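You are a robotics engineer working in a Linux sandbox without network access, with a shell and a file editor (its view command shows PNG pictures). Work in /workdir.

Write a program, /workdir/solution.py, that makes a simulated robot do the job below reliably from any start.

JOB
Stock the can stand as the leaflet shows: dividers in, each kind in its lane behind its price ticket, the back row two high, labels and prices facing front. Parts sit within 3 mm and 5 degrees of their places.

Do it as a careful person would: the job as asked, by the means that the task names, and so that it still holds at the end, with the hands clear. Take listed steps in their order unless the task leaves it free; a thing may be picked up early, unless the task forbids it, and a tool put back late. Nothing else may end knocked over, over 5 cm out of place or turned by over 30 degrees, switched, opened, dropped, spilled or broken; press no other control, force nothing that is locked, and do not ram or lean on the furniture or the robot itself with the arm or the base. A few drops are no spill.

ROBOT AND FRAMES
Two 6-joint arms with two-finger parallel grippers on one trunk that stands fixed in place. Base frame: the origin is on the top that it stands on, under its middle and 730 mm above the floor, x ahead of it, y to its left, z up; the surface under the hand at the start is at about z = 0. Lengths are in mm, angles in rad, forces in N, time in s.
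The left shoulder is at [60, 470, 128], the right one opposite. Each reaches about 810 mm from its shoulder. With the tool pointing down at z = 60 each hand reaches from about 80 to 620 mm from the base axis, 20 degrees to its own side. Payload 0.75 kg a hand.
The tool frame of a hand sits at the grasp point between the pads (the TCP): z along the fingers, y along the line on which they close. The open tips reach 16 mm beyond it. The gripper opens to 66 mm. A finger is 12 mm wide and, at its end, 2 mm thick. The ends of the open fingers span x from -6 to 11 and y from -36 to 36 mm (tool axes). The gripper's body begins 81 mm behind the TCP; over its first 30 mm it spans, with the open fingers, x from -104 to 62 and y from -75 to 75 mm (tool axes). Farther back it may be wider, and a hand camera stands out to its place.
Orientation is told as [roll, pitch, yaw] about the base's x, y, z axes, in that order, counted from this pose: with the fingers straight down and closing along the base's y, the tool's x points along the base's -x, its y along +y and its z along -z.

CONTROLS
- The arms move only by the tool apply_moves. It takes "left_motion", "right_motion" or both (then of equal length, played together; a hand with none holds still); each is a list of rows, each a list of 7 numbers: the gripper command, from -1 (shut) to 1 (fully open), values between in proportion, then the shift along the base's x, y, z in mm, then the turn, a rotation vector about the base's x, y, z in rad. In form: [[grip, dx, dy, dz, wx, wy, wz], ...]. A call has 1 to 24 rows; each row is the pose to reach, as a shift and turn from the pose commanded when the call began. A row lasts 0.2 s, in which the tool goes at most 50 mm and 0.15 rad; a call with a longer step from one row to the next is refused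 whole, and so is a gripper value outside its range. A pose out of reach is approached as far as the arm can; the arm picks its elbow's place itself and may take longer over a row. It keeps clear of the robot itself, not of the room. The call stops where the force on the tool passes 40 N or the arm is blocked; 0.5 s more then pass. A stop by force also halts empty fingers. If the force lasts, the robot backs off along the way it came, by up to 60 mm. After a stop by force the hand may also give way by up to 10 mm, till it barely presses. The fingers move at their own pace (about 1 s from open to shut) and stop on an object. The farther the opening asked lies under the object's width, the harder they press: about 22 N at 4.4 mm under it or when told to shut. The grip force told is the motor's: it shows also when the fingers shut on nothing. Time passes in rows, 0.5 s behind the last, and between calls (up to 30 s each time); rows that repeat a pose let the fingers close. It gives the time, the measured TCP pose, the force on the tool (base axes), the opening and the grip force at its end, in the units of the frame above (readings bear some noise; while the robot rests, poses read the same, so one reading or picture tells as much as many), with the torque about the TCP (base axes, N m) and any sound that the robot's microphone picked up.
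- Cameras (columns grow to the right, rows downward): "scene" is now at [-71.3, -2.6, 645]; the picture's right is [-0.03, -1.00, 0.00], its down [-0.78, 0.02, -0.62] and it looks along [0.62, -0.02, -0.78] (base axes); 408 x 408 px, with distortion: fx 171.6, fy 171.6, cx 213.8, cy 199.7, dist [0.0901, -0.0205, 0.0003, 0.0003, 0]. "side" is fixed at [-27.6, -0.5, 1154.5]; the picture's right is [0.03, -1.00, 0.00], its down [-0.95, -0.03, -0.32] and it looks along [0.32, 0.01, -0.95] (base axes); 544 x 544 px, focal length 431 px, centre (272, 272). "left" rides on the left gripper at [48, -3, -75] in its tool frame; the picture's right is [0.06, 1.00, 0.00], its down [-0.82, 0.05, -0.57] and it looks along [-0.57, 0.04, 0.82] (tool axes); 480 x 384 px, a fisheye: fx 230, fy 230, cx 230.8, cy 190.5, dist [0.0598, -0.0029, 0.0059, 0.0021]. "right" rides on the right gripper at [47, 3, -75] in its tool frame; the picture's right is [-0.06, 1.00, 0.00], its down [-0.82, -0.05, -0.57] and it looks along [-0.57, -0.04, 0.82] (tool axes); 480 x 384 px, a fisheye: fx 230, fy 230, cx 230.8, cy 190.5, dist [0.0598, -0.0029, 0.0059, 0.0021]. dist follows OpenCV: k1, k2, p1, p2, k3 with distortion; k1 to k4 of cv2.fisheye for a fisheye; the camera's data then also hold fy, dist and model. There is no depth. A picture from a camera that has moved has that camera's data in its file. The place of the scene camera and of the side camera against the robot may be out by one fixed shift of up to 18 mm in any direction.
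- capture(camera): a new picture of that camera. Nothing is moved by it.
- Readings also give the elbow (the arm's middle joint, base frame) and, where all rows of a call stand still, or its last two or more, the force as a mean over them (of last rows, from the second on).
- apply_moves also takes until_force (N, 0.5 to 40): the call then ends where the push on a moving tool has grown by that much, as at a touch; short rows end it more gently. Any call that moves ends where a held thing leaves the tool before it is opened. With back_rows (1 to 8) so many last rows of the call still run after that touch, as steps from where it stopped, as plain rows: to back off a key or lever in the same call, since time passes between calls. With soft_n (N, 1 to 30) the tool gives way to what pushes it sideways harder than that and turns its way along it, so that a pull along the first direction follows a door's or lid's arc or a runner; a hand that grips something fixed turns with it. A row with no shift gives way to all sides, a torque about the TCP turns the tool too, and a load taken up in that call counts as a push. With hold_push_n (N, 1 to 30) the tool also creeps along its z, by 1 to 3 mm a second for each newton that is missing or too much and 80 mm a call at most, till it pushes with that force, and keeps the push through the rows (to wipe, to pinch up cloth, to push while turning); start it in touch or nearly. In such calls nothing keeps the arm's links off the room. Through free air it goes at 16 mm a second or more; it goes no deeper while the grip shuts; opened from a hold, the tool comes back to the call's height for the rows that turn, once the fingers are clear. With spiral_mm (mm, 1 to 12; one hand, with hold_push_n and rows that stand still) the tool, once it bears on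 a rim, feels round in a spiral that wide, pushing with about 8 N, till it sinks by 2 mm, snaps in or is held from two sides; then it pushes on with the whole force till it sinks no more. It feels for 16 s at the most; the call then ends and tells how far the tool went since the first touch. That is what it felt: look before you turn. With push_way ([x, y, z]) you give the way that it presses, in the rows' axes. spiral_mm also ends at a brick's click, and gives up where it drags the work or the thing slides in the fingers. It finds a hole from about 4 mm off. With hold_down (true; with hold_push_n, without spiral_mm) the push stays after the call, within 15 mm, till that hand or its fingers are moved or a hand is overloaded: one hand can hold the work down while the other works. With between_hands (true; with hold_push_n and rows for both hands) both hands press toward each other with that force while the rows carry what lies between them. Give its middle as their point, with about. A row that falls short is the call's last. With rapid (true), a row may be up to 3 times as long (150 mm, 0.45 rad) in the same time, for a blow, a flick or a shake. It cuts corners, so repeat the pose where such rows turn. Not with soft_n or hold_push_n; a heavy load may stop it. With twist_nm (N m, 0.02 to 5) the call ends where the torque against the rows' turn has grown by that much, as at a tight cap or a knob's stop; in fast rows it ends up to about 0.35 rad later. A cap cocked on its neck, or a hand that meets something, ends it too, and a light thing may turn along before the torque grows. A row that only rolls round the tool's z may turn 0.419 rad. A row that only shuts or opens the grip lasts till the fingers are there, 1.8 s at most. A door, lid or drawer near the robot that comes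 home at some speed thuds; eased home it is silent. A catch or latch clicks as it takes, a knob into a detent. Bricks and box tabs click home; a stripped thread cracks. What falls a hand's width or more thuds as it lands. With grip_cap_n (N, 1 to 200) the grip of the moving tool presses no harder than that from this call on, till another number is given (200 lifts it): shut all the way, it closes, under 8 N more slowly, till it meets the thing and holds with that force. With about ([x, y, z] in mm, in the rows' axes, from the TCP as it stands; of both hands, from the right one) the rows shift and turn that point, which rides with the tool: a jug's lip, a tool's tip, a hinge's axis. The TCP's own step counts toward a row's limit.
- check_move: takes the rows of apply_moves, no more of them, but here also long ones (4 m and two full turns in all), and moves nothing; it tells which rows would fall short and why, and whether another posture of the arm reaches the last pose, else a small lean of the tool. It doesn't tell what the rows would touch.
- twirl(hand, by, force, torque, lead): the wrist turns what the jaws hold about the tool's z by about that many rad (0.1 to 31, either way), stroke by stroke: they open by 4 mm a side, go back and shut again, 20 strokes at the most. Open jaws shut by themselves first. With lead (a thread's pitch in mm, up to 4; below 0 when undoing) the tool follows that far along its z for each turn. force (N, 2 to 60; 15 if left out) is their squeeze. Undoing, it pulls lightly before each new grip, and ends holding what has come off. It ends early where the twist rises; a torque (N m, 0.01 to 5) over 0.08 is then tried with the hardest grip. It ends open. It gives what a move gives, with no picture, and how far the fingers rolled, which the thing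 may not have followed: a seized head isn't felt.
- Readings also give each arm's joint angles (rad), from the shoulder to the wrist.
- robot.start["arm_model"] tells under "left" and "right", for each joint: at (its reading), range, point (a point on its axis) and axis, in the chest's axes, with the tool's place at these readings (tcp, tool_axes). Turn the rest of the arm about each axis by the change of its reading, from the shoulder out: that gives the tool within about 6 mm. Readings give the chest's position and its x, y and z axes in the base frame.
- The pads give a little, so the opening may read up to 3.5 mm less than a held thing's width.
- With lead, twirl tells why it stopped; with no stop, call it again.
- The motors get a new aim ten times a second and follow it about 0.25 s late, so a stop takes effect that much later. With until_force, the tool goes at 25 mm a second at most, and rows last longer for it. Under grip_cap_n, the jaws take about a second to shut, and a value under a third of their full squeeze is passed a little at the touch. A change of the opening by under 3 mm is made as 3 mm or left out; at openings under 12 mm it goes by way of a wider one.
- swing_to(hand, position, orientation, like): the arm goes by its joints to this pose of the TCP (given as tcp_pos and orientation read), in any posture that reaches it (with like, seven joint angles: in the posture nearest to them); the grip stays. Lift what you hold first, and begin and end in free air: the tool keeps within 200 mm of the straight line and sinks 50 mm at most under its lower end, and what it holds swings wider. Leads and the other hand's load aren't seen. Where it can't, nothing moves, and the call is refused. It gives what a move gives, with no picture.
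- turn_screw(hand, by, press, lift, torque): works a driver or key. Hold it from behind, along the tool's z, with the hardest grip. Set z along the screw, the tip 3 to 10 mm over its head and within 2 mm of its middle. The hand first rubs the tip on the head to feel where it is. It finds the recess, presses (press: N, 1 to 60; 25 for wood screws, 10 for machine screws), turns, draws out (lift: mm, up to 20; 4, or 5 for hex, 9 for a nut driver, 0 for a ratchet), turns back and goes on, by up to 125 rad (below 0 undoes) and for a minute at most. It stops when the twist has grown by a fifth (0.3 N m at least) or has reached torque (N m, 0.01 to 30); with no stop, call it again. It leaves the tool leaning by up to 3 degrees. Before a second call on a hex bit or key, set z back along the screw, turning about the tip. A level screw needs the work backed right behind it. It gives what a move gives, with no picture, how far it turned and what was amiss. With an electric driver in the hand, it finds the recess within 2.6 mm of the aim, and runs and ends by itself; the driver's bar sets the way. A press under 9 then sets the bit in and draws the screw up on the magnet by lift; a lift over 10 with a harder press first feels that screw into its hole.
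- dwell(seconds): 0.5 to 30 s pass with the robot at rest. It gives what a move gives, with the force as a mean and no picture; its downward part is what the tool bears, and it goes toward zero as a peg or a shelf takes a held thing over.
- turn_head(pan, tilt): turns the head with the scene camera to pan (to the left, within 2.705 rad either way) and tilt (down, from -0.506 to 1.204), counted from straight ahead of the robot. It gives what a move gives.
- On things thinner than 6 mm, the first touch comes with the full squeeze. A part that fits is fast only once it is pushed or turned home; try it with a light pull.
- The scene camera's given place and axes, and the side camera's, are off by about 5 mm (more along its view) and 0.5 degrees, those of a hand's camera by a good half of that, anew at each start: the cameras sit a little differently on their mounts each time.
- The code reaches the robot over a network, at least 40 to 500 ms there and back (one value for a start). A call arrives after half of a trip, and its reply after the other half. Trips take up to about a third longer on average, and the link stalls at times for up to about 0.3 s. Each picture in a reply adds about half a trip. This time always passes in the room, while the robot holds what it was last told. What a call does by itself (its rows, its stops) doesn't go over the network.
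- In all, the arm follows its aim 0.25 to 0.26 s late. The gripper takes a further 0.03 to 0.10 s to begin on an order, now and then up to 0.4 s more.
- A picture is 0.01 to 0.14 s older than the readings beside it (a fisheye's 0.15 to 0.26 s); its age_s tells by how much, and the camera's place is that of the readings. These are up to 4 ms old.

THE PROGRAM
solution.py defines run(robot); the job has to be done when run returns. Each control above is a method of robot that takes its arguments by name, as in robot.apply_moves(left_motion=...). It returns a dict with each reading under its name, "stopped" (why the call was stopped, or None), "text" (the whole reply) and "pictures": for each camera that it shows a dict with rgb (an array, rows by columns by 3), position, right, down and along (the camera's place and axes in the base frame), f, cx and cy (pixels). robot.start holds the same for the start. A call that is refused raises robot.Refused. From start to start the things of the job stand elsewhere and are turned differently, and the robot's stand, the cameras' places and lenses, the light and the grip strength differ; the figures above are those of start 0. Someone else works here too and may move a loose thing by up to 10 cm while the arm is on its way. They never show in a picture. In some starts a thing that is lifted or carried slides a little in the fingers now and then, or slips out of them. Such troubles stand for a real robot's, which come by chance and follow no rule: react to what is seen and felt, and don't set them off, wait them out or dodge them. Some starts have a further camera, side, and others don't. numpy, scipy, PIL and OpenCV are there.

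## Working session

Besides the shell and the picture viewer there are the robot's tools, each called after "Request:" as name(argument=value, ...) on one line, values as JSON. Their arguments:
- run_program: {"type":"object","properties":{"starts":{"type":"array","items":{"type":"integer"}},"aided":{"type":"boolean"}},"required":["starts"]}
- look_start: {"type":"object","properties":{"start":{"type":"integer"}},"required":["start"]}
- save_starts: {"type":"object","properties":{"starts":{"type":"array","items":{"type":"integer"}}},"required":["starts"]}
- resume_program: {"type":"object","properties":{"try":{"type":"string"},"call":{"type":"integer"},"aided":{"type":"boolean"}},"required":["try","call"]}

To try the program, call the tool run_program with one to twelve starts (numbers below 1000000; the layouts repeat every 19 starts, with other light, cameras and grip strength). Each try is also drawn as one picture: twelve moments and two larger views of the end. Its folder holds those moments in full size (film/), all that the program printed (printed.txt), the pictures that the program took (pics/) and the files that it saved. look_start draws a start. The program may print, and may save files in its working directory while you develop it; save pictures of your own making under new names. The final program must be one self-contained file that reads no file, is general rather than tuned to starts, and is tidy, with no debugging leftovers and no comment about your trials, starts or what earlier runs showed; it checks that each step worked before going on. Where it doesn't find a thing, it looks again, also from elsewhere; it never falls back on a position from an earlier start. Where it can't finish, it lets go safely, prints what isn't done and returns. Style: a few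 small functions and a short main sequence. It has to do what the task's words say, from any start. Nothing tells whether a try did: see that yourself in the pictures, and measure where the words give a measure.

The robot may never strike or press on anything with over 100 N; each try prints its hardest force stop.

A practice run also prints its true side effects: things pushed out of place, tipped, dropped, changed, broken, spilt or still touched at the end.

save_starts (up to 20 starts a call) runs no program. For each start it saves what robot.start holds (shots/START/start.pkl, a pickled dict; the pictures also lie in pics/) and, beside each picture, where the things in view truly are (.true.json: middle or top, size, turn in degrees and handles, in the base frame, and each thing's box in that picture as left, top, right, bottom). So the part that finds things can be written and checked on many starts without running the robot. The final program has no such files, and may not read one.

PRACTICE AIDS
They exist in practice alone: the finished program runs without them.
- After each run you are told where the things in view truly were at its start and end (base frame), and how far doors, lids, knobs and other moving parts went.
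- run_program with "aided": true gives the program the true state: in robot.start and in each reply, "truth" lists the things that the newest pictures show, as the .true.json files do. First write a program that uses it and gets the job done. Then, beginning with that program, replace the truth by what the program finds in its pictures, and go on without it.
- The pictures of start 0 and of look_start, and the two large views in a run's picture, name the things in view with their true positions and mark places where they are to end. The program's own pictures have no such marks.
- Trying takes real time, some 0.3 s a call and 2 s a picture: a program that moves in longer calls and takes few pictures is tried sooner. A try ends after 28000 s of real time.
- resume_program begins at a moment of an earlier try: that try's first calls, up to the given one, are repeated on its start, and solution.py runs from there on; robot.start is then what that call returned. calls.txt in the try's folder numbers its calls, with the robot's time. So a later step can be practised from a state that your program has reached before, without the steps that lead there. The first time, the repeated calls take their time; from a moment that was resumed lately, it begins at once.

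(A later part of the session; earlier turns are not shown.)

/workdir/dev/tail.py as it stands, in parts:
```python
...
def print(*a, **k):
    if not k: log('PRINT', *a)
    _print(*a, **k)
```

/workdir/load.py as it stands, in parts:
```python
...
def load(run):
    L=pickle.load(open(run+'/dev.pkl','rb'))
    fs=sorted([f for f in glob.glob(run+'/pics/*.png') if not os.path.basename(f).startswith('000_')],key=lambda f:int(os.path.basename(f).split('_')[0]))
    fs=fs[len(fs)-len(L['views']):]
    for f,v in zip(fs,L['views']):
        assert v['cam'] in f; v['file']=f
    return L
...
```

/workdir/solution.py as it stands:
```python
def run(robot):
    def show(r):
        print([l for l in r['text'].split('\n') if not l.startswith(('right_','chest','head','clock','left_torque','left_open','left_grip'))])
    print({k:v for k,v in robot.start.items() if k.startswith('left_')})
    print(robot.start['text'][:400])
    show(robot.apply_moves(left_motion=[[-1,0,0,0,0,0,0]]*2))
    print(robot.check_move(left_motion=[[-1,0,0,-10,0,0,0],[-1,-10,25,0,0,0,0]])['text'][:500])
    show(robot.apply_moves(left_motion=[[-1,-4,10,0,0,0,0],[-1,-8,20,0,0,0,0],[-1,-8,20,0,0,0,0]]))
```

```bash
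cd /workdir && python3 - <<'E'
import pickle
for run in '016_start1','016_start14':
    L=pickle.load(open(f'runs/{run}/dev.pkl','rb')); print([(m['call'],m['opening']) for m in L['moves'][-3:]])
E
grep -h "opening" runs/00[1-6]*/printed.txt 2>/dev/null | head -5; python3 - <<'E'
import pickle,glob
for f in glob.glob('/workdir/runs/01[0-6]*/dev.pkl'):
    L=pickle.load(open(f,'rb')); o=sorted({m['opening'] for m in L['moves'] if m['opening']<10})
    print(f[14:26],o)
E
```

```text
[(115, 17.6), (116, 5.0), (117, 0.0)]
[(502, 52.0), (503, 52.0), (505, 0.0)]
dict_keys(['stopped', 'text', 'clock', 'left_tcp_pos', 'left_orientation', 'left_contact_force', 'left_torque', 'left_opening', 'left_grip_force', 'left_joint angles', 'left_elbow', 'right_tcp_pos', 'right_orientation', 'right_contact_force', 'right_torque', 'right_opening', 'right_grip_force', 'right_joint angles', 'right_elbow', 'chest position', 'chest axes', 'head pan, tilt', 'truth', 'pictures', 'arm_model'])
left_opening: 66.1
right_opening: 66.1
dict_keys(['stopped', 'text', 'clock', 'left_tcp_pos', 'left_orientation', 'left_contact_force', 'left_torque', 'left_opening', 'left_grip_force', 'left_joint angles', 'left_elbow', 'right_tcp_pos', 'right_orientation', 'right_contact_force', 'right_torque', 'right_opening', 'right_grip_force', 'right_joint angles', 'right_elbow', "left joints allow a turn about the tool's z of", 'chest position', 'chest axes', 'head pan, tilt', 'truth', 'pictures'])
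015_start0/d [5.2]
016_start4/d [1.8, 5.0]
016_start10/ [2.0, 5.1]
016_start14/ [0.0, 1.8, 4.9]
012_start7/d []
011_start7/d [5.0]
011_start1/d [5.0]
011_start14/ [1.8, 4.9]
013_start7/d []
015_start7/d [1.9, 5.0]
011_start0/d [5.2]
016_start7/d [1.9, 5.0]
010_start14/ [4.9]
014_start7/d []
016_start0/d [5.2]
015_start14/ [1.8, 4.9]
015_start1/d [1.8, 5.0]
016_start1/d [0.0, 5.0]
010_start1/d [1.8, 5.0]
```

```bash
cd /workdir && cat build.sh && wc -l src/*.py dev/*.py
```

```text
#!/bin/bash
# build.sh [dev main files]: no argument = final program
cd /workdir; cat src/*.py > core.py
if [ $# = 0 ]; then cp core.py solution.py; else cat core.py dev/tail.py "$@" > solution.py; fi
python3 -c "import ast;ast.parse(open('/workdir/solution.py').read())" && python3 -c "import core"
  106 src/10_geometry.py
  200 src/20_shapes.py
  153 src/30_vision.py
  112 src/35_finding.py
   23 src/36_inks.py
   37 src/37_labels.py
  175 src/40_arm.py
  105 src/50_scene.py
  111 src/60_planning.py
  206 src/70_skills.py
   51 src/80_job.py
   42 dev/base.py
   18 dev/e1.py
   25 dev/e2.py
   14 dev/e3.py
   18 dev/e4.py
   13 dev/e5.py
   12 dev/m1.py
   13 dev/m2.py
   85 dev/tail.py
 1519 total
```

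```bash
cd /workdir && cat src/10_geometry.py src/20_shapes.py
```

```text
"""Stocks the can stand: dividers, price tickets, back row, front row, top row.

All places are given in the stand's frame: the origin is on the table under the middle of the
stand's front, x points to its back, y to the robot's left, z up. A part's frame has its origin
in the middle of its foot and lies parallel to the stand's when the part is in its place.
"""
import collections
import functools
import itertools

import cv2
import numpy as np
from scipy.linalg import block_diag
from scipy.spatial import ConvexHull
from scipy.spatial.transform import Rotation

DEG = np.pi / 180


# ---------------------------------------------------------------- poses

def pose(shift=(0, 0, 0), turn=(0, 0, 0)):
    """A 4 x 4 pose from a shift and a rotation vector."""
    T = np.eye(4)
    T[:3, :3] = cv2.Rodrigues(np.array(turn, float))[0]
    T[:3, 3] = shift
    return T


def flat(x, y, z=0.0, yaw=0.0):
    return pose((x, y, z), (0, 0, yaw))


def frame(origin, axes):
    """The pose with this origin and these (rounded) axes."""
    u, _, v = np.linalg.svd(np.array(axes, float).T)
    T = pose(origin)
    T[:3, :3] = u @ v
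    return T


def inv(T):
    back = np.eye(4)
    back[:3, :3] = T[:3, :3].T
    back[:3, 3] = -T[:3, :3].T @ T[:3, 3]
    return back


def carry(T, points):
    return np.asarray(points, float) @ T[:3, :3].T + T[:3, 3]


def six(T):
    """A pose as shift and rotation vector."""
    return np.concatenate([T[:3, 3], Rotation.from_matrix(T[:3, :3]).as_rotvec()])


def gap(A, B):
    """The shift and turn that lead from pose A to pose B, in the outer frame's axes."""
    return np.concatenate([B[:3, 3] - A[:3, 3], six(B @ inv(A))[3:]])


def moved(T, step):
    """Pose T shifted, and turned about its own origin, in the outer frame's axes."""
    step = np.concatenate([step, np.zeros(6 - len(step))])
    return pose(T[:3, 3] + step[:3], step[3:]) @ pose(-T[:3, 3]) @ T


def yaw_of(T):
    return np.arctan2(T[1, 0] - T[0, 1], T[0, 0] + T[1, 1])


def wrap(angle):
    return (angle + np.pi) % (2 * np.pi) - np.pi


def doubt(shift, turn, about=np.eye(4)):
    """Covariance of a pose from deviations (mm, degrees) along the axes of the frame 'about'."""
    R = about[:3, :3]
    lever = np.block([[R, np.cross(about[:3, 3], R.T).T], [np.zeros((3, 3)), R]])
    sigma = np.concatenate([np.broadcast_to(shift, 3), np.broadcast_to(turn, 3) * DEG])
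    return lever @ np.diag(sigma ** 2) @ lever.T


DOWN = np.diag([-1.0, 1.0, -1.0, 1.0])


def hand_pose(point, heading, tilt):
    """Fingertips at a point, pointing down and tilted toward the heading; they close across it."""
    return flat(*point, heading) @ pose(turn=(0, -tilt, 0)) @ DOWN



def heading_of(tips):
    return np.arctan2(tips[1, 1], tips[0, 1]) - np.pi / 2


def raised(T, height):
    return moved(T, (0, 0, height))


def between(A, B, pace):
    """Poses on the straight way from A to B, about 'pace' mm apart."""
    step = gap(A, B)
    count = int(max(np.linalg.norm(step[:3]) / pace, np.linalg.norm(step[3:]) / 0.12)) + 1
    return [moved(A, step * (i + 1) / count) for i in range(count)]

# ---------------------------------------------------------------- shapes of the things

PITCH, LIP_BACK, RAIL_FRONT, RAIL_BACK, WALL_FRONT, WALL_BACK = 68.2, 20.3, 82.4, 100.3, 162.6, 174.9
LIP_TOP, FRONT_FLOOR, RAIL_TOP, BACK_FLOOR, WALL_TOP = 27.1, 17.4, 60.6, 52.9, 100.1
INNER, OUTER, TICKET_SLOT = 132.7, 142.0, 10.2
CAN_RADIUS, CAN_HEIGHT, TICKET_HEIGHT = 26.5, 88.0, 40.0
LABEL_RADIUS, LABEL_LOW, LABEL_HIGH = 26.1, 4.1, 83.6
TURNS = np.arange(-180, 180) * DEG
DIVIDER_SIDE = [(-70, 0), (70, 0), (70, 90), (24.5, 90), (-70, 40)]


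class Shape:
    """Convex solids, and sample points on the edges that a camera sees of them."""

    def __init__(self, name=""):
        self.name, self.solids, self.lifted = name, [], self
        self.samples, self.shell, self.core = np.zeros((0, 3, 3)), np.zeros((0, 3)), np.zeros((0, 3))

    def solid(self, corners, step=9.0):
        hull = ConvexHull(np.array(corners, float))
        self.solids.append(np.unique(hull.equations.round(6), axis=0))
        for i, j in {tuple(sorted(pair)) for face in hull.simplices for pair in itertools.combinations(face, 2)}:
            a, b = hull.points[[i, j]]
            self.shell = np.concatenate([self.shell, np.linspace(a, b, int(np.linalg.norm(b - a) / step) + 2)])
        self.shell = self.shell[np.unique((self.shell / 3).round(), axis=0, return_index=True)[1]]
        self.middle = (self.shell.min(0) + self.shell.max(0)) / 2
        self.radius = np.linalg.norm(self.shell - self.middle, axis=1).max()

    def prism(self, side, y0, y1):
        self.solid([(x, y, z) for x, z in side for y in (y0, y1)])

    def box(self, x0, x1, y0, y1, top):
        self.prism([(x0, 0), (x1, 0), (x1, top), (x0, top)], y0, y1)

    def line(self, *corners, dark=(0, 0, 0), step=4.0, weight=1):
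        """Adds edges; 'dark' points to their darker side where that is known."""
        for a, b in itertools.pairwise(np.array(corners, float)):
            length = np.linalg.norm(b - a)
            shares = np.linspace(0, 1, max(1, int(length / step)) + 2)[1:-1]
            rows = [(a + share * (b - a), (b - a) / length * step * weight, dark) for share in shares]
            self.samples = np.concatenate([self.samples, rows])

    def edges(self, eye):
        """The samples (point, step along the edge, darker side) that the shape itself leaves in view."""
        return self.samples[~self.hides(eye, self.samples[:, 0], -0.3)]

    def skin(self, eye):
        """Points at which the shape shows its colour."""
        return self.core

    def distance(self, points):
        """About how far the points lie outside the shape; negative within it."""
        return np.min([(planes[:, :3] @ points.T + planes[:, 3:]).max(0) for planes in self.solids], 0)

    def hides(self, eye, points, grow):
        """Which points lie behind or within the shape, grown by some mm, as seen from the eye."""
        hit, rays, to_middle = np.zeros(len(points), bool), points - eye, self.middle - eye
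        share = np.clip(rays @ to_middle / (rays ** 2).sum(1), 0, 1)
        near = ((share[:, None] * rays - to_middle) ** 2).sum(1) < (self.radius + 3) ** 2
        for planes in self.solids if near.any() else []:
            rate = planes[:, :3] @ rays[near].T
            rate[np.abs(rate) < 1e-9] = 1e-9
            reach = (grow - planes[:, 3] - planes[:, :3] @ eye)[:, None] / rate
            enter = np.where(rate < 0, reach, 0).max(0, initial=0)
            hit[near] |= enter < np.where(rate > 0, reach, 1).min(0, initial=1)
        return hit


class CanShape(Shape):
    """A can: its outline depends on where it is seen from."""

    def __init__(self):
        super().__init__("can")
        self.solid(np.concatenate([self.ring(TURNS[::24], z, CAN_RADIUS)[:, 0] for z in (0, CAN_HEIGHT)]), 30.0)
        self.heart, self.girth = (0, 0, 55), 27.0

    @staticmethod
    def ring(angles, z, radius=LABEL_RADIUS):
        c, s, z = np.broadcast_arrays(np.cos(angles), np.sin(angles), z)
        return np.array([radius * c, radius * s, z, -2 * s, 2 * c] + [0 * z] * 4).T.reshape(-1, 3, 3)

    def skin(self, eye):
        half = np.arccos(min(1.0, 1.5 * CAN_RADIUS / np.hypot(eye[0], eye[1])))
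        turns = np.arctan2(eye[1], eye[0]) + np.arange(-half, half, 0.15)
        return np.concatenate([self.ring(turns, z)[:, 0] for z in (40, 59, 63, 79)])

    def edges(self, eye):
        facing = np.arctan2(eye[1], eye[0])
        half = np.arccos(min(1.0, CAN_RADIUS / np.hypot(eye[0], eye[1])))
        turns = np.linspace(-np.pi, np.pi, 80, endpoint=False)
        front = np.abs(turns) < half - 0.15
        parts = [self.ring(facing + turns[front], z) for z in (LABEL_LOW, LABEL_HIGH)]
        rim = np.abs(turns) > half if eye[2] > CAN_HEIGHT else front
        parts.append(self.ring(facing + turns[rim], CAN_HEIGHT - 0.5, CAN_RADIUS))
        for side in (-half, half) if half > 0.3 else ():
            parts.append(self.ring(facing + side, np.arange(7, 80, 3.0)))
            parts[-1][:, 1] = (0, 0, 3)
        return np.concatenate(parts)


def stand_shape():
    shape = Shape()
    shape.box(0, LIP_BACK, -INNER, INNER, LIP_TOP)
    shape.box(WALL_FRONT, WALL_BACK, -INNER, INNER, WALL_TOP)
    for x, z in (0, 0), (0, LIP_TOP), (LIP_BACK, LIP_TOP), (WALL_FRONT, WALL_TOP), (WALL_BACK, WALL_TOP):
        shape.line((x, -INNER, z), (x, INNER, z))
    front = [(LIP_BACK, FRONT_FLOOR), (RAIL_FRONT, FRONT_FLOOR), (RAIL_FRONT, RAIL_TOP), (RAIL_BACK, RAIL_TOP)]
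    back = [(RAIL_BACK, BACK_FLOOR), (WALL_FRONT, BACK_FLOOR)]
    for lane in range(4):
        middle = (1.5 - lane) * PITCH
        right, left = middle - PITCH / 2 + 3.35, middle + PITCH / 2 - 3.35
        for (x0, top), (x1, _) in front[:2], front[2:], back:
            shape.box(x0, x1, right, left, top)
        for x, z in front[1:] + back[1:]:
            shape.line((x, right, z), (x, left, z))
        for y, slot in (right, -int(lane < 3)), (left, int(lane > 0)):
            for steps in front, back:
                shape.line(*[(x, y, z) for x, z in steps], dark=(0, slot, 0))
        for side in -1, 1:
            x, y = TICKET_SLOT + 1.8 * side, middle + 25.9 * side
            shape.line((x, middle - 25.9, LIP_TOP), (x, middle + 25.9, LIP_TOP), dark=(-side, 0, 0))
            shape.line((TICKET_SLOT - 2, y, LIP_TOP), (TICKET_SLOT + 2, y, LIP_TOP), dark=(0, -side, 0))
    wall = [(0.3, 0), (WALL_BACK, 0), (WALL_BACK, WALL_TOP), (129.5, WALL_TOP), (0.3, 45.6)]
    inside = [(WALL_FRONT, BACK_FLOOR), (WALL_FRONT, WALL_TOP)] + wall[3:] + [(0.3, LIP_TOP)]
    for side in -1, 1:
        shape.prism(wall, side * INNER, side * OUTER)
        shape.line(*[(x, side * OUTER, z) for x, z in wall + wall[:1]])
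        shape.line(*[(x, side * INNER, z) for x, z in inside])
    return shape


def divider_shape():
    shape = Shape("divider")
    shape.prism(DIVIDER_SIDE, -3, 3)
    shape.core = np.array([(x, 0, z) for x in range(-60, 61, 12) for z in range(30, min(86, 71 + x // 2), 10)], float)
    shape.heart, shape.girth = (0, 0, 60), 4.0
    for y in -3, 3:
        shape.line(*[(x, y, z) for x, z in [(45, 0)] + DIVIDER_SIDE[1:] + [(-70, 0), (-45, 0)]], step=2.5)
    for x, z in DIVIDER_SIDE[0], DIVIDER_SIDE[2]:
        shape.line((x, -2, z), (x, 2, z), step=1.0, weight=4)
    return shape


def ticket_shape(hidden=13):
    """A ticket whose foot is hidden in a slot; 'lifted' is the same without that."""
    shape = Shape("ticket")
    shape.box(-1.5, 1.5, -25, 25, TICKET_HEIGHT)
    shape.core = np.array([(0, y, z) for y in range(-22, 23, 4) for z in range(18, 39, 5)], float)
    shape.heart, shape.girth = (0, 0, 30), 6.0
    for x in -1.5, 1.5:
        shape.line((x, -25, hidden), (x, -25, TICKET_HEIGHT), (x, 25, TICKET_HEIGHT), (x, 25, hidden), step=2.0)
    for y, z in itertools.product((-25, 25), [TICKET_HEIGHT] if hidden else [0, TICKET_HEIGHT]):
        shape.line((-1, y, z), (1, y, z), step=0.6, weight=5 if hidden else 12)
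    if hidden:
        shape.lifted = ticket_shape(0)
    return shape


@functools.cache
def finger_shape(opening):
    """Both fingers in the fingertips' frame: z along them, y as they close, x toward the camera."""
    shape = Shape()
    wedge = [(x, y, 0) for x in (-4.8, 4.8) for y in (0, 2.3)]
    wedge += [(x, y, z) for x, z, outer in ((15.5, -53, 25), (9, -69, 30), (-30, -69, 30)) for y in (6.7, outer)]
    root = [(15, -53), (23, -59), (25, -67), (21, -77), (17, -100), (-31, -100), (-31, -69)]
    for side in -1, 1:
        put = np.diag([1.0, side, 1.0, 1.0]) @ pose((0, opening / 2, 0))
        shape.solid(carry(put, wedge))
        shape.solid(carry(put, [(x, y, z) for x, z in root for y in (6.5, 33)]))
        shape.line(*carry(put, [(-30, 6.9, -68.7), (-4.8, -0.1, 0), (4.8, -0.1, 0)]), step=1.5)
        shape.line(*carry(put, [(4.8, 2.3, 0), (12.9, 19.25, -39.75)]), step=1.5)
    shape.edges = lambda eye: shape.samples
    return shape


def body_shape():
    """The gripper's body and its camera, in the fingertips' frame."""
    shape = Shape()
    for xs, ys, zs in ((-107, 59), (-75, 75), (-96, -130)), ((30, 60), (-24, 24), (-83, -130)):
        shape.solid(list(itertools.product(xs, ys, zs)), 25.0)
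    return shape


def hand_points(opening):
    return np.concatenate([finger_shape(opening).shell, BODY.shell])


def bounds_shape():
    """Room that the hands keep out of: the leaflets behind the work and the neighbouring job on its left."""
    shape = Shape()
    for foot, y0, y1 in (198, -200, 200), (222, 270, 800):
        shape.solid([(foot + x, y, z) for x, z in ((0, 0), (210, 420), (210, 0)) for y in (y0, y1)], 500.0)
    shape.solid([(x, y, z) for x in (-80, 180) for y, z in ((540, 0), (540, 145), (620, 215), (800, 215), (800, 0))], 500.0)
    return shape


BODY, BOUNDS = body_shape(), bounds_shape()
STAND, DIVIDER, TICKET, CAN = stand_shape(), divider_shape(), ticket_shape(), CanShape()
```

```bash
cd /workdir && cat src/30_vision.py src/35_finding.py
```

```text
# ---------------------------------------------------------------- fitting shapes to pictures

class View:
    """A picture, its lens, its camera's pose, and the things known to stand in the way."""

    def __init__(self, picture):
        self.rgb = picture["rgb"]
        self.told = frame(picture["position"], [picture["right"], picture["down"], picture["along"]])
        self.pose = self.told
        self.fisheye = picture.get("model") == "fisheye"
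        self.dist = np.concatenate([picture.get("dist", []), np.zeros(4)])
        self.focal = np.array([picture["f"], picture.get("fy", picture["f"])])
        self.centre = np.array([picture["cx"], picture["cy"]]) - 0.5
        smooth = cv2.GaussianBlur(self.rgb.astype(np.float32), (0, 0), 0.7)
        self.hsv = cv2.split(cv2.cvtColor(smooth / 255, cv2.COLOR_RGB2HSV))
        log = np.log(smooth + 40)
        red, green, blue = log.transpose(2, 0, 1)
        self.tones = np.dstack([log.mean(2), 0.7 * (red - green), 0.7 * (blue - (red + green) / 2)])
        self.in_hand, self.around, self.edge_maps = [], [], {}

    def pixels(self, T, points):
        """Where points of the frame T show."""
        local = (inv(self.pose) @ T).astype(np.float32)
        x, y, z = local[:3, :3] @ np.float32(points).reshape(-1, 3).T + local[:3, 3:]
        off, k = np.sqrt(x * x + y * y) + 1e-6, self.dist.tolist()
        t = np.arctan2(off, z) if self.fisheye else np.minimum(off / np.maximum(z, 1e-3), 1.9)
        tt = t * t
        bent = t / off * (1 + tt * (k[0] + tt * (k[1] + self.fisheye * tt * (k[2] + tt * k[3]))))
        return (np.stack([x * bent, y * bent], -1) * self.focal + self.centre).reshape(*np.shape(points)[:-1], 2)

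    def inside(self, uv):
        framed = np.all((uv > 4) & (uv < np.array(self.rgb.shape[1::-1]) - 5), -1)
        return framed & (np.linalg.norm(uv - self.centre, axis=-1) < (250 if self.fisheye else 999))

    def eye(self, T):
        return (inv(T) @ self.pose)[:3, 3]

    def shows(self, T, points, but=None):
        """Which points of the frame T are in the picture and not hidden by anything known."""
        seen = self.inside(self.pixels(T, points))
        blocks = self.around + [(key, shape, self.pose @ P, grow) for key, shape, P, grow in self.in_hand]
        for key, shape, P, grow in blocks:
            if key is not but:
                seen[seen] = ~shape.hides(self.eye(P), carry(inv(P) @ T, points[seen]), grow)
        return seen

    def edge_map(self, blur):
        """Strength of the edges across each of eight directions, less its local level."""
        if blur not in self.edge_maps:
            gx, gy = (cv2.Sobel(self.tones, cv2.CV_32F, i, 1 - i, scale=1 / 8) for i in (1, 0))
            maps = []
            for c, s in [(float(np.cos(a)), float(np.sin(a))) for a in np.arange(8) * np.pi / 8]:
                across, along = ((gx * c + gy * s) ** 2).sum(2), ((gy * c - gx * s) ** 2).sum(2)
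                strength = np.maximum(across - 2 * along, 0) / (across + 0.03 ** 2)
                maps.append(cv2.GaussianBlur(strength, (0, 0), blur) - cv2.GaussianBlur(strength, (0, 0), 3 * blur + 1))
            self.edge_maps[blur] = np.array(maps)
        return self.edge_maps[blur]


def sample(image, uv):
    uv = uv.astype(np.float32)
    return cv2.remap(image, uv[..., 0], uv[..., 1], cv2.INTER_LINEAR, borderMode=cv2.BORDER_REPLICATE)


def outline(view, shape, T, but):
    """The shape's visible edge samples: points, pixels, unit normals, darker side, weight."""
    samples = shape.edges(view.eye(T))
    points, along, dark = samples[view.shows(T, samples[:, 0], but)].transpose(1, 0, 2)
    uv = view.pixels(T, points)
    tangent = (view.pixels(T, points + 0.1 * along) - uv) * 10
    length = np.linalg.norm(tangent, axis=1) + 1e-9
    normal = tangent[:, ::-1] * (-1, 1) / length[:, None]
    darker = np.sign(((view.pixels(T, points + dark) - uv) * normal).sum(1).round(3))
    return points, uv, normal, darker, np.minimum(length / 4, 1)


def edge_peaks(view, uv, normal, darker, reach):
    """Offsets, strengths and darker sides of the picture's edges along each normal."""
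    steps = np.arange(-reach - 2, reach + 3.0)
    line = uv[:, None] + steps[:, None] * normal[:, None]
    profile = sum(sample(view.tones, line + k * normal[:, None, ::-1] * (1, -1)) for k in (-1.5, 0, 1.5)) / 3
    slope = (profile[:, 2:] - profile[:, :-2]) / 2
    signed = np.maximum(-darker[:, None] * slope[..., 0], 0)
    rise = np.where(darker[:, None] == 0, np.linalg.norm(slope, axis=2), signed)
    a, b, c = rise[:, :-2], rise[:, 1:-1], rise[:, 2:]
    peak = (b > a) & (b >= c)
    offset = steps[2:-2] + peak * 0.5 * (a - c) / np.minimum(a - 2 * b + c, -1e-9)
    return offset, peak * b ** 2 / (b ** 2 + 0.03 ** 2), -np.tanh(slope[:, 1:-1, 0] / 0.15)


class Fit:
    """A shape's pose in a picture, the share of its outline found there, and how firmly that fixes it."""

    def __init__(self, T, support=0.0, amount=0.0, firmness=np.zeros((6, 6))):
        self.pose, self.support, self.amount, self.firmness = T, support, amount, firmness


def refine(view, shape, start, prior, spread, but, reaches):
    """Draws the shape's outline onto the nearest edges of the picture, weighed against the prior pose.

    Bright things look a little larger than they are; that glow is fitted as a seventh unknown.
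    """
    T, pull = start, block_diag(np.linalg.inv(spread), 1 / 0.4 ** 2)
    for reach in reaches:
        points, uv, normal, darker, weight = outline(view, shape, T, but)
        if len(points) < 8:
            return Fit(start)
        offset, strength, glow = edge_peaks(view, uv, normal, darker, reach)
        flow = np.stack([((view.pixels(T @ pose(e[:3], e[3:]), points) - uv) * normal).sum(1) / e.sum()
                         for e in np.diag([0.2] * 3 + [0.002] * 3)], 1)
        away, step = np.append(six(inv(prior) @ T), -0.15), np.append(np.zeros(6), 0.15)
        for width in np.geomspace(reach / 2, max(reach / 6, 0.6), 6):
            match = strength * np.exp(-0.5 * ((offset - glow * step[6] - (flow @ step[:6])[:, None]) / width) ** 2)
            found = match.sum(1) + 1e-9
            trust = weight * found / (found + 0.15) / (2 * width) ** 2
            rows = np.column_stack([flow, (match * glow).sum(1) / found])
            normals = rows.T @ (rows * trust[:, None])
            step = np.linalg.solve(normals + pull, rows.T @ (trust * (match * offset).sum(1) / found) - pull @ away)
        T = T @ pose(step[:3], step[3:6])
    firmness = normals[:6, :6] - np.outer(normals[6, :6], normals[6, :6]) / (normals + pull)[6, 6]
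    return Fit(T, np.minimum(found, 1) @ weight / weight.sum(), weight.sum(), firmness)


def edge_scores(view, shape, T, steps, but, blur):
    """How well the shape's outline meets edges after each of many small steps (shift, turn) from T."""
    points, _, normal, _, weight = outline(view, shape, T, but)
    if weight.sum() < 4:
        return np.zeros(len(steps))
    some = np.searchsorted(np.cumsum(weight), np.linspace(0.01, 0.99, min(90, len(points))) * weight.sum())
    way = np.round(np.arctan2(normal[some, 1], normal[some, 0]) * 8 / np.pi).astype(int) % 8
    turns = Rotation.from_rotvec(steps[:, 3:]).as_matrix()
    uv = view.pixels(T, points[some] @ turns.transpose(0, 2, 1) + steps[:, None, :3])
    u, v = np.clip(uv.round().astype(int), 0, np.array(view.rgb.shape[1::-1]) - 1).transpose(2, 0, 1)
    return view.edge_map(blur)[way, v, u].mean(1)


def locate(view, shape, prior, spread, but=None, draws=0):
    """The best fit of a shape near a prior pose; with draws, that many poses of the spread are tried first."""
    starts = [prior]
    if draws:
        steps = np.random.default_rng(0).multivariate_normal(np.zeros(6), spread, draws)
        best = np.argsort(-edge_scores(view, shape, prior, steps, but, 2.0 if view.fisheye else 1.0))[:6]
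        starts += [prior @ pose(step[:3], step[3:]) for step in steps[best]]
    reaches = (8, 4, 3) if view.fisheye else (3, 2)
    fits = [refine(view, shape, start, prior, spread, but, reaches) for start in starts]
    return max(fits, key=lambda fit: fit.support - 0.002 * oddness(prior, fit.pose, spread))


def oddness(prior, T, spread):
    away = six(inv(prior) @ T)
    return away @ np.linalg.solve(spread, away)



# ---------------------------------------------------------------- finding the parts

HUES = {"red": (-14, 14, 0.4), "yellow": (39, 64, 0.55), "green": (78, 140, 0.36), "blue": (198, 240, 0.25)}


def tinted(view, colour):
    """Which pixels of the picture have this colour."""
    hue, saturation, value = view.hsv
    if colour == "white":
        return (saturation < 0.2) & (value > 0.2)
    low, high, least = HUES[colour]
    return ((hue - low) % 360 < high - low) & (saturation > least) & (value > 0.07)


def tint_counts(view, shape, colour, T, but=None):
    """At how many of its visible points a thing at T shows this colour, and how many are visible."""
    points = shape.skin(view.eye(T))
    u, v = view.pixels(T, points[view.shows(T, points, but)]).round().astype(int).T
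    return np.array([tinted(view, colour)[v, u].sum(), len(u)])


def coloured_cells(views, shape, colour, rest):
    """The cells of the table over which the pictures agree in showing this colour."""
    hearts = np.mgrid[-260:380:6, -640:560:6, 0:1].reshape(3, -1).T + (0, 0, carry(rest, shape.heart)[2])
    hearts, yes, no = hearts[BOUNDS.distance(hearts) > 15], 0, 0
    for view in views:
        off = cv2.distanceTransform(np.uint8(~tinted(view, colour)), cv2.DIST_L2, 3)
        distance = np.linalg.norm(hearts - view.pose[:3, 3], axis=1)
        seen = view.shows(np.eye(4), hearts) & (distance < 480)
        near = sample(off, view.pixels(np.eye(4), hearts)[None])[0] * distance / view.focal[0] < shape.girth
        yes, no = yes + (seen & near), no + (seen & ~near)
    return np.unique((hearts[(yes >= 2) & (3 * no <= yes), :2] / 30).round(), axis=0) * 30


def rough_poses(views, shape, colour, rest, yaws):
    """Poses, best first, at which a thing that rests like this meets the edges of the pictures."""
    turns = [0.0] if len(yaws) == 1 else np.arange(-6, 7, 3) * DEG
    steps = np.array([(x, y, 0, 0, 0, w) for x in range(-15, 16, 3) for y in range(-15, 16, 3) for w in turns])
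    found = []
    for cell, yaw in itertools.product(coloured_cells(views, shape, colour, rest), yaws):
        T = flat(*cell, 0, yaw) @ pose(-carry(rest, shape.heart) * (1, 1, 0)) @ rest
        own = (steps.reshape(-1, 3) @ T[:3, :3]).reshape(-1, 6)
        scores = np.mean([edge_scores(view, shape, T, own, None, 2.0) for view in nearest(views, T, 3)], 0)
        found.append((scores.max(), moved(T, steps[scores.argmax()])))
    return [T for score, T in sorted(found, key=lambda one: -one[0]) if score > 0.015]


def nearest(views, T, count):
    """The pictures taken nearest to a place from the robot's side of it."""
    return sorted(views, key=lambda view: np.linalg.norm(view.pose[:2, 3] + (110, 0) - T[:2, 3]))[:count]


def judge(views, shape, colour, T):
    """Fits a thing near T in the pictures: its pose, and how well outline and colour bear it out."""
    upright = pose(turn=six(inv(T))[3:])
    spread = doubt((2.5, 2.5, 1.0), (0.5, 0.5, 0.1 if shape is CAN else 2.5), upright)
    fits = [locate(view, shape, T, spread) for view in views]
    firmness = sum(fit.firmness for fit in fits) + np.linalg.inv(spread)
    step = np.linalg.solve(firmness, sum(fit.firmness @ six(inv(T) @ fit.pose) for fit in fits))
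    T = T @ pose(step[:3], step[3:])
    fits = [locate(view, shape, T, spread / 25) for view in views]
    support = sum(fit.support * fit.amount for fit in fits) / (sum(fit.amount for fit in fits) + 10)
    hits, count = sum(tint_counts(view, shape, colour, T) for view in views)
    return support * min(1.0, hits / (count + 5) / 0.6), T


class Part:
    def __init__(self, shape, colour, T):
        self.shape, self.colour, self.pose, self.placed = shape, colour, T, False

    def __str__(self):
        return f"{self.colour} {self.shape.name}"


def overlaps(views, shape, T):
    """Whether a thing at T would lie within something that the pictures are known to show."""
    points = carry(T, shape.shell * 0.8 + 0.2 * np.array(shape.heart))
    return any(other.distance(carry(inv(P), points)).min() < (0 if other is STAND else 5) for _, other, P, _ in views[0].around)


def find_parts(views, wanted, rests):
    """Up to so many parts of each shape and colour; the surest come first and hide what is behind them."""
    hints = [(shape, colour, T) for (shape, colour), count in wanted.items() if count
             for rest, yaws in rests(shape) for T in spaced(rough_poses(views, shape, colour, rest, yaws), 8 + 5 * count)]
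    parts, wanted = [], dict(wanted)
    for least in 0.5, 0.42, 0.36:
        hints = [hint for hint in hints if wanted[hint[:2]] and not overlaps(views, hint[0], hint[2])]
        judged = [(*judge(nearest(views, T, 4), shape, colour, T), shape, colour) for shape, colour, T in hints]
        for score, T, shape, colour in sorted(judged, key=lambda one: -one[0]):
            if score > least and wanted[shape, colour] and not overlaps(views, shape, T):
                parts.append(Part(shape, colour, T))
                parts[-1].score = score
                wanted[shape, colour] -= 1
                for view in views:
                    view.around = view.around + [(parts[-1], shape, T, 1.0)]
    return parts


def spaced(poses, count):
    """The first poses of a list that lie apart from each other."""
    kept = []
    for T in poses:
        if len(kept) < count and all(np.linalg.norm(T[:3, 3] - U[:3, 3]) > 9 for U in kept):
            kept.append(T)
    return kept


def standing(shape):
    """How a part stands in its tray or rack: its pose over the origin, and the turns to try."""
    return [(flat(0, 0, 4), [0.0])] if shape is CAN else [(flat(0, 0, 7), np.arange(-45, 46, 15) * DEG)]
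```

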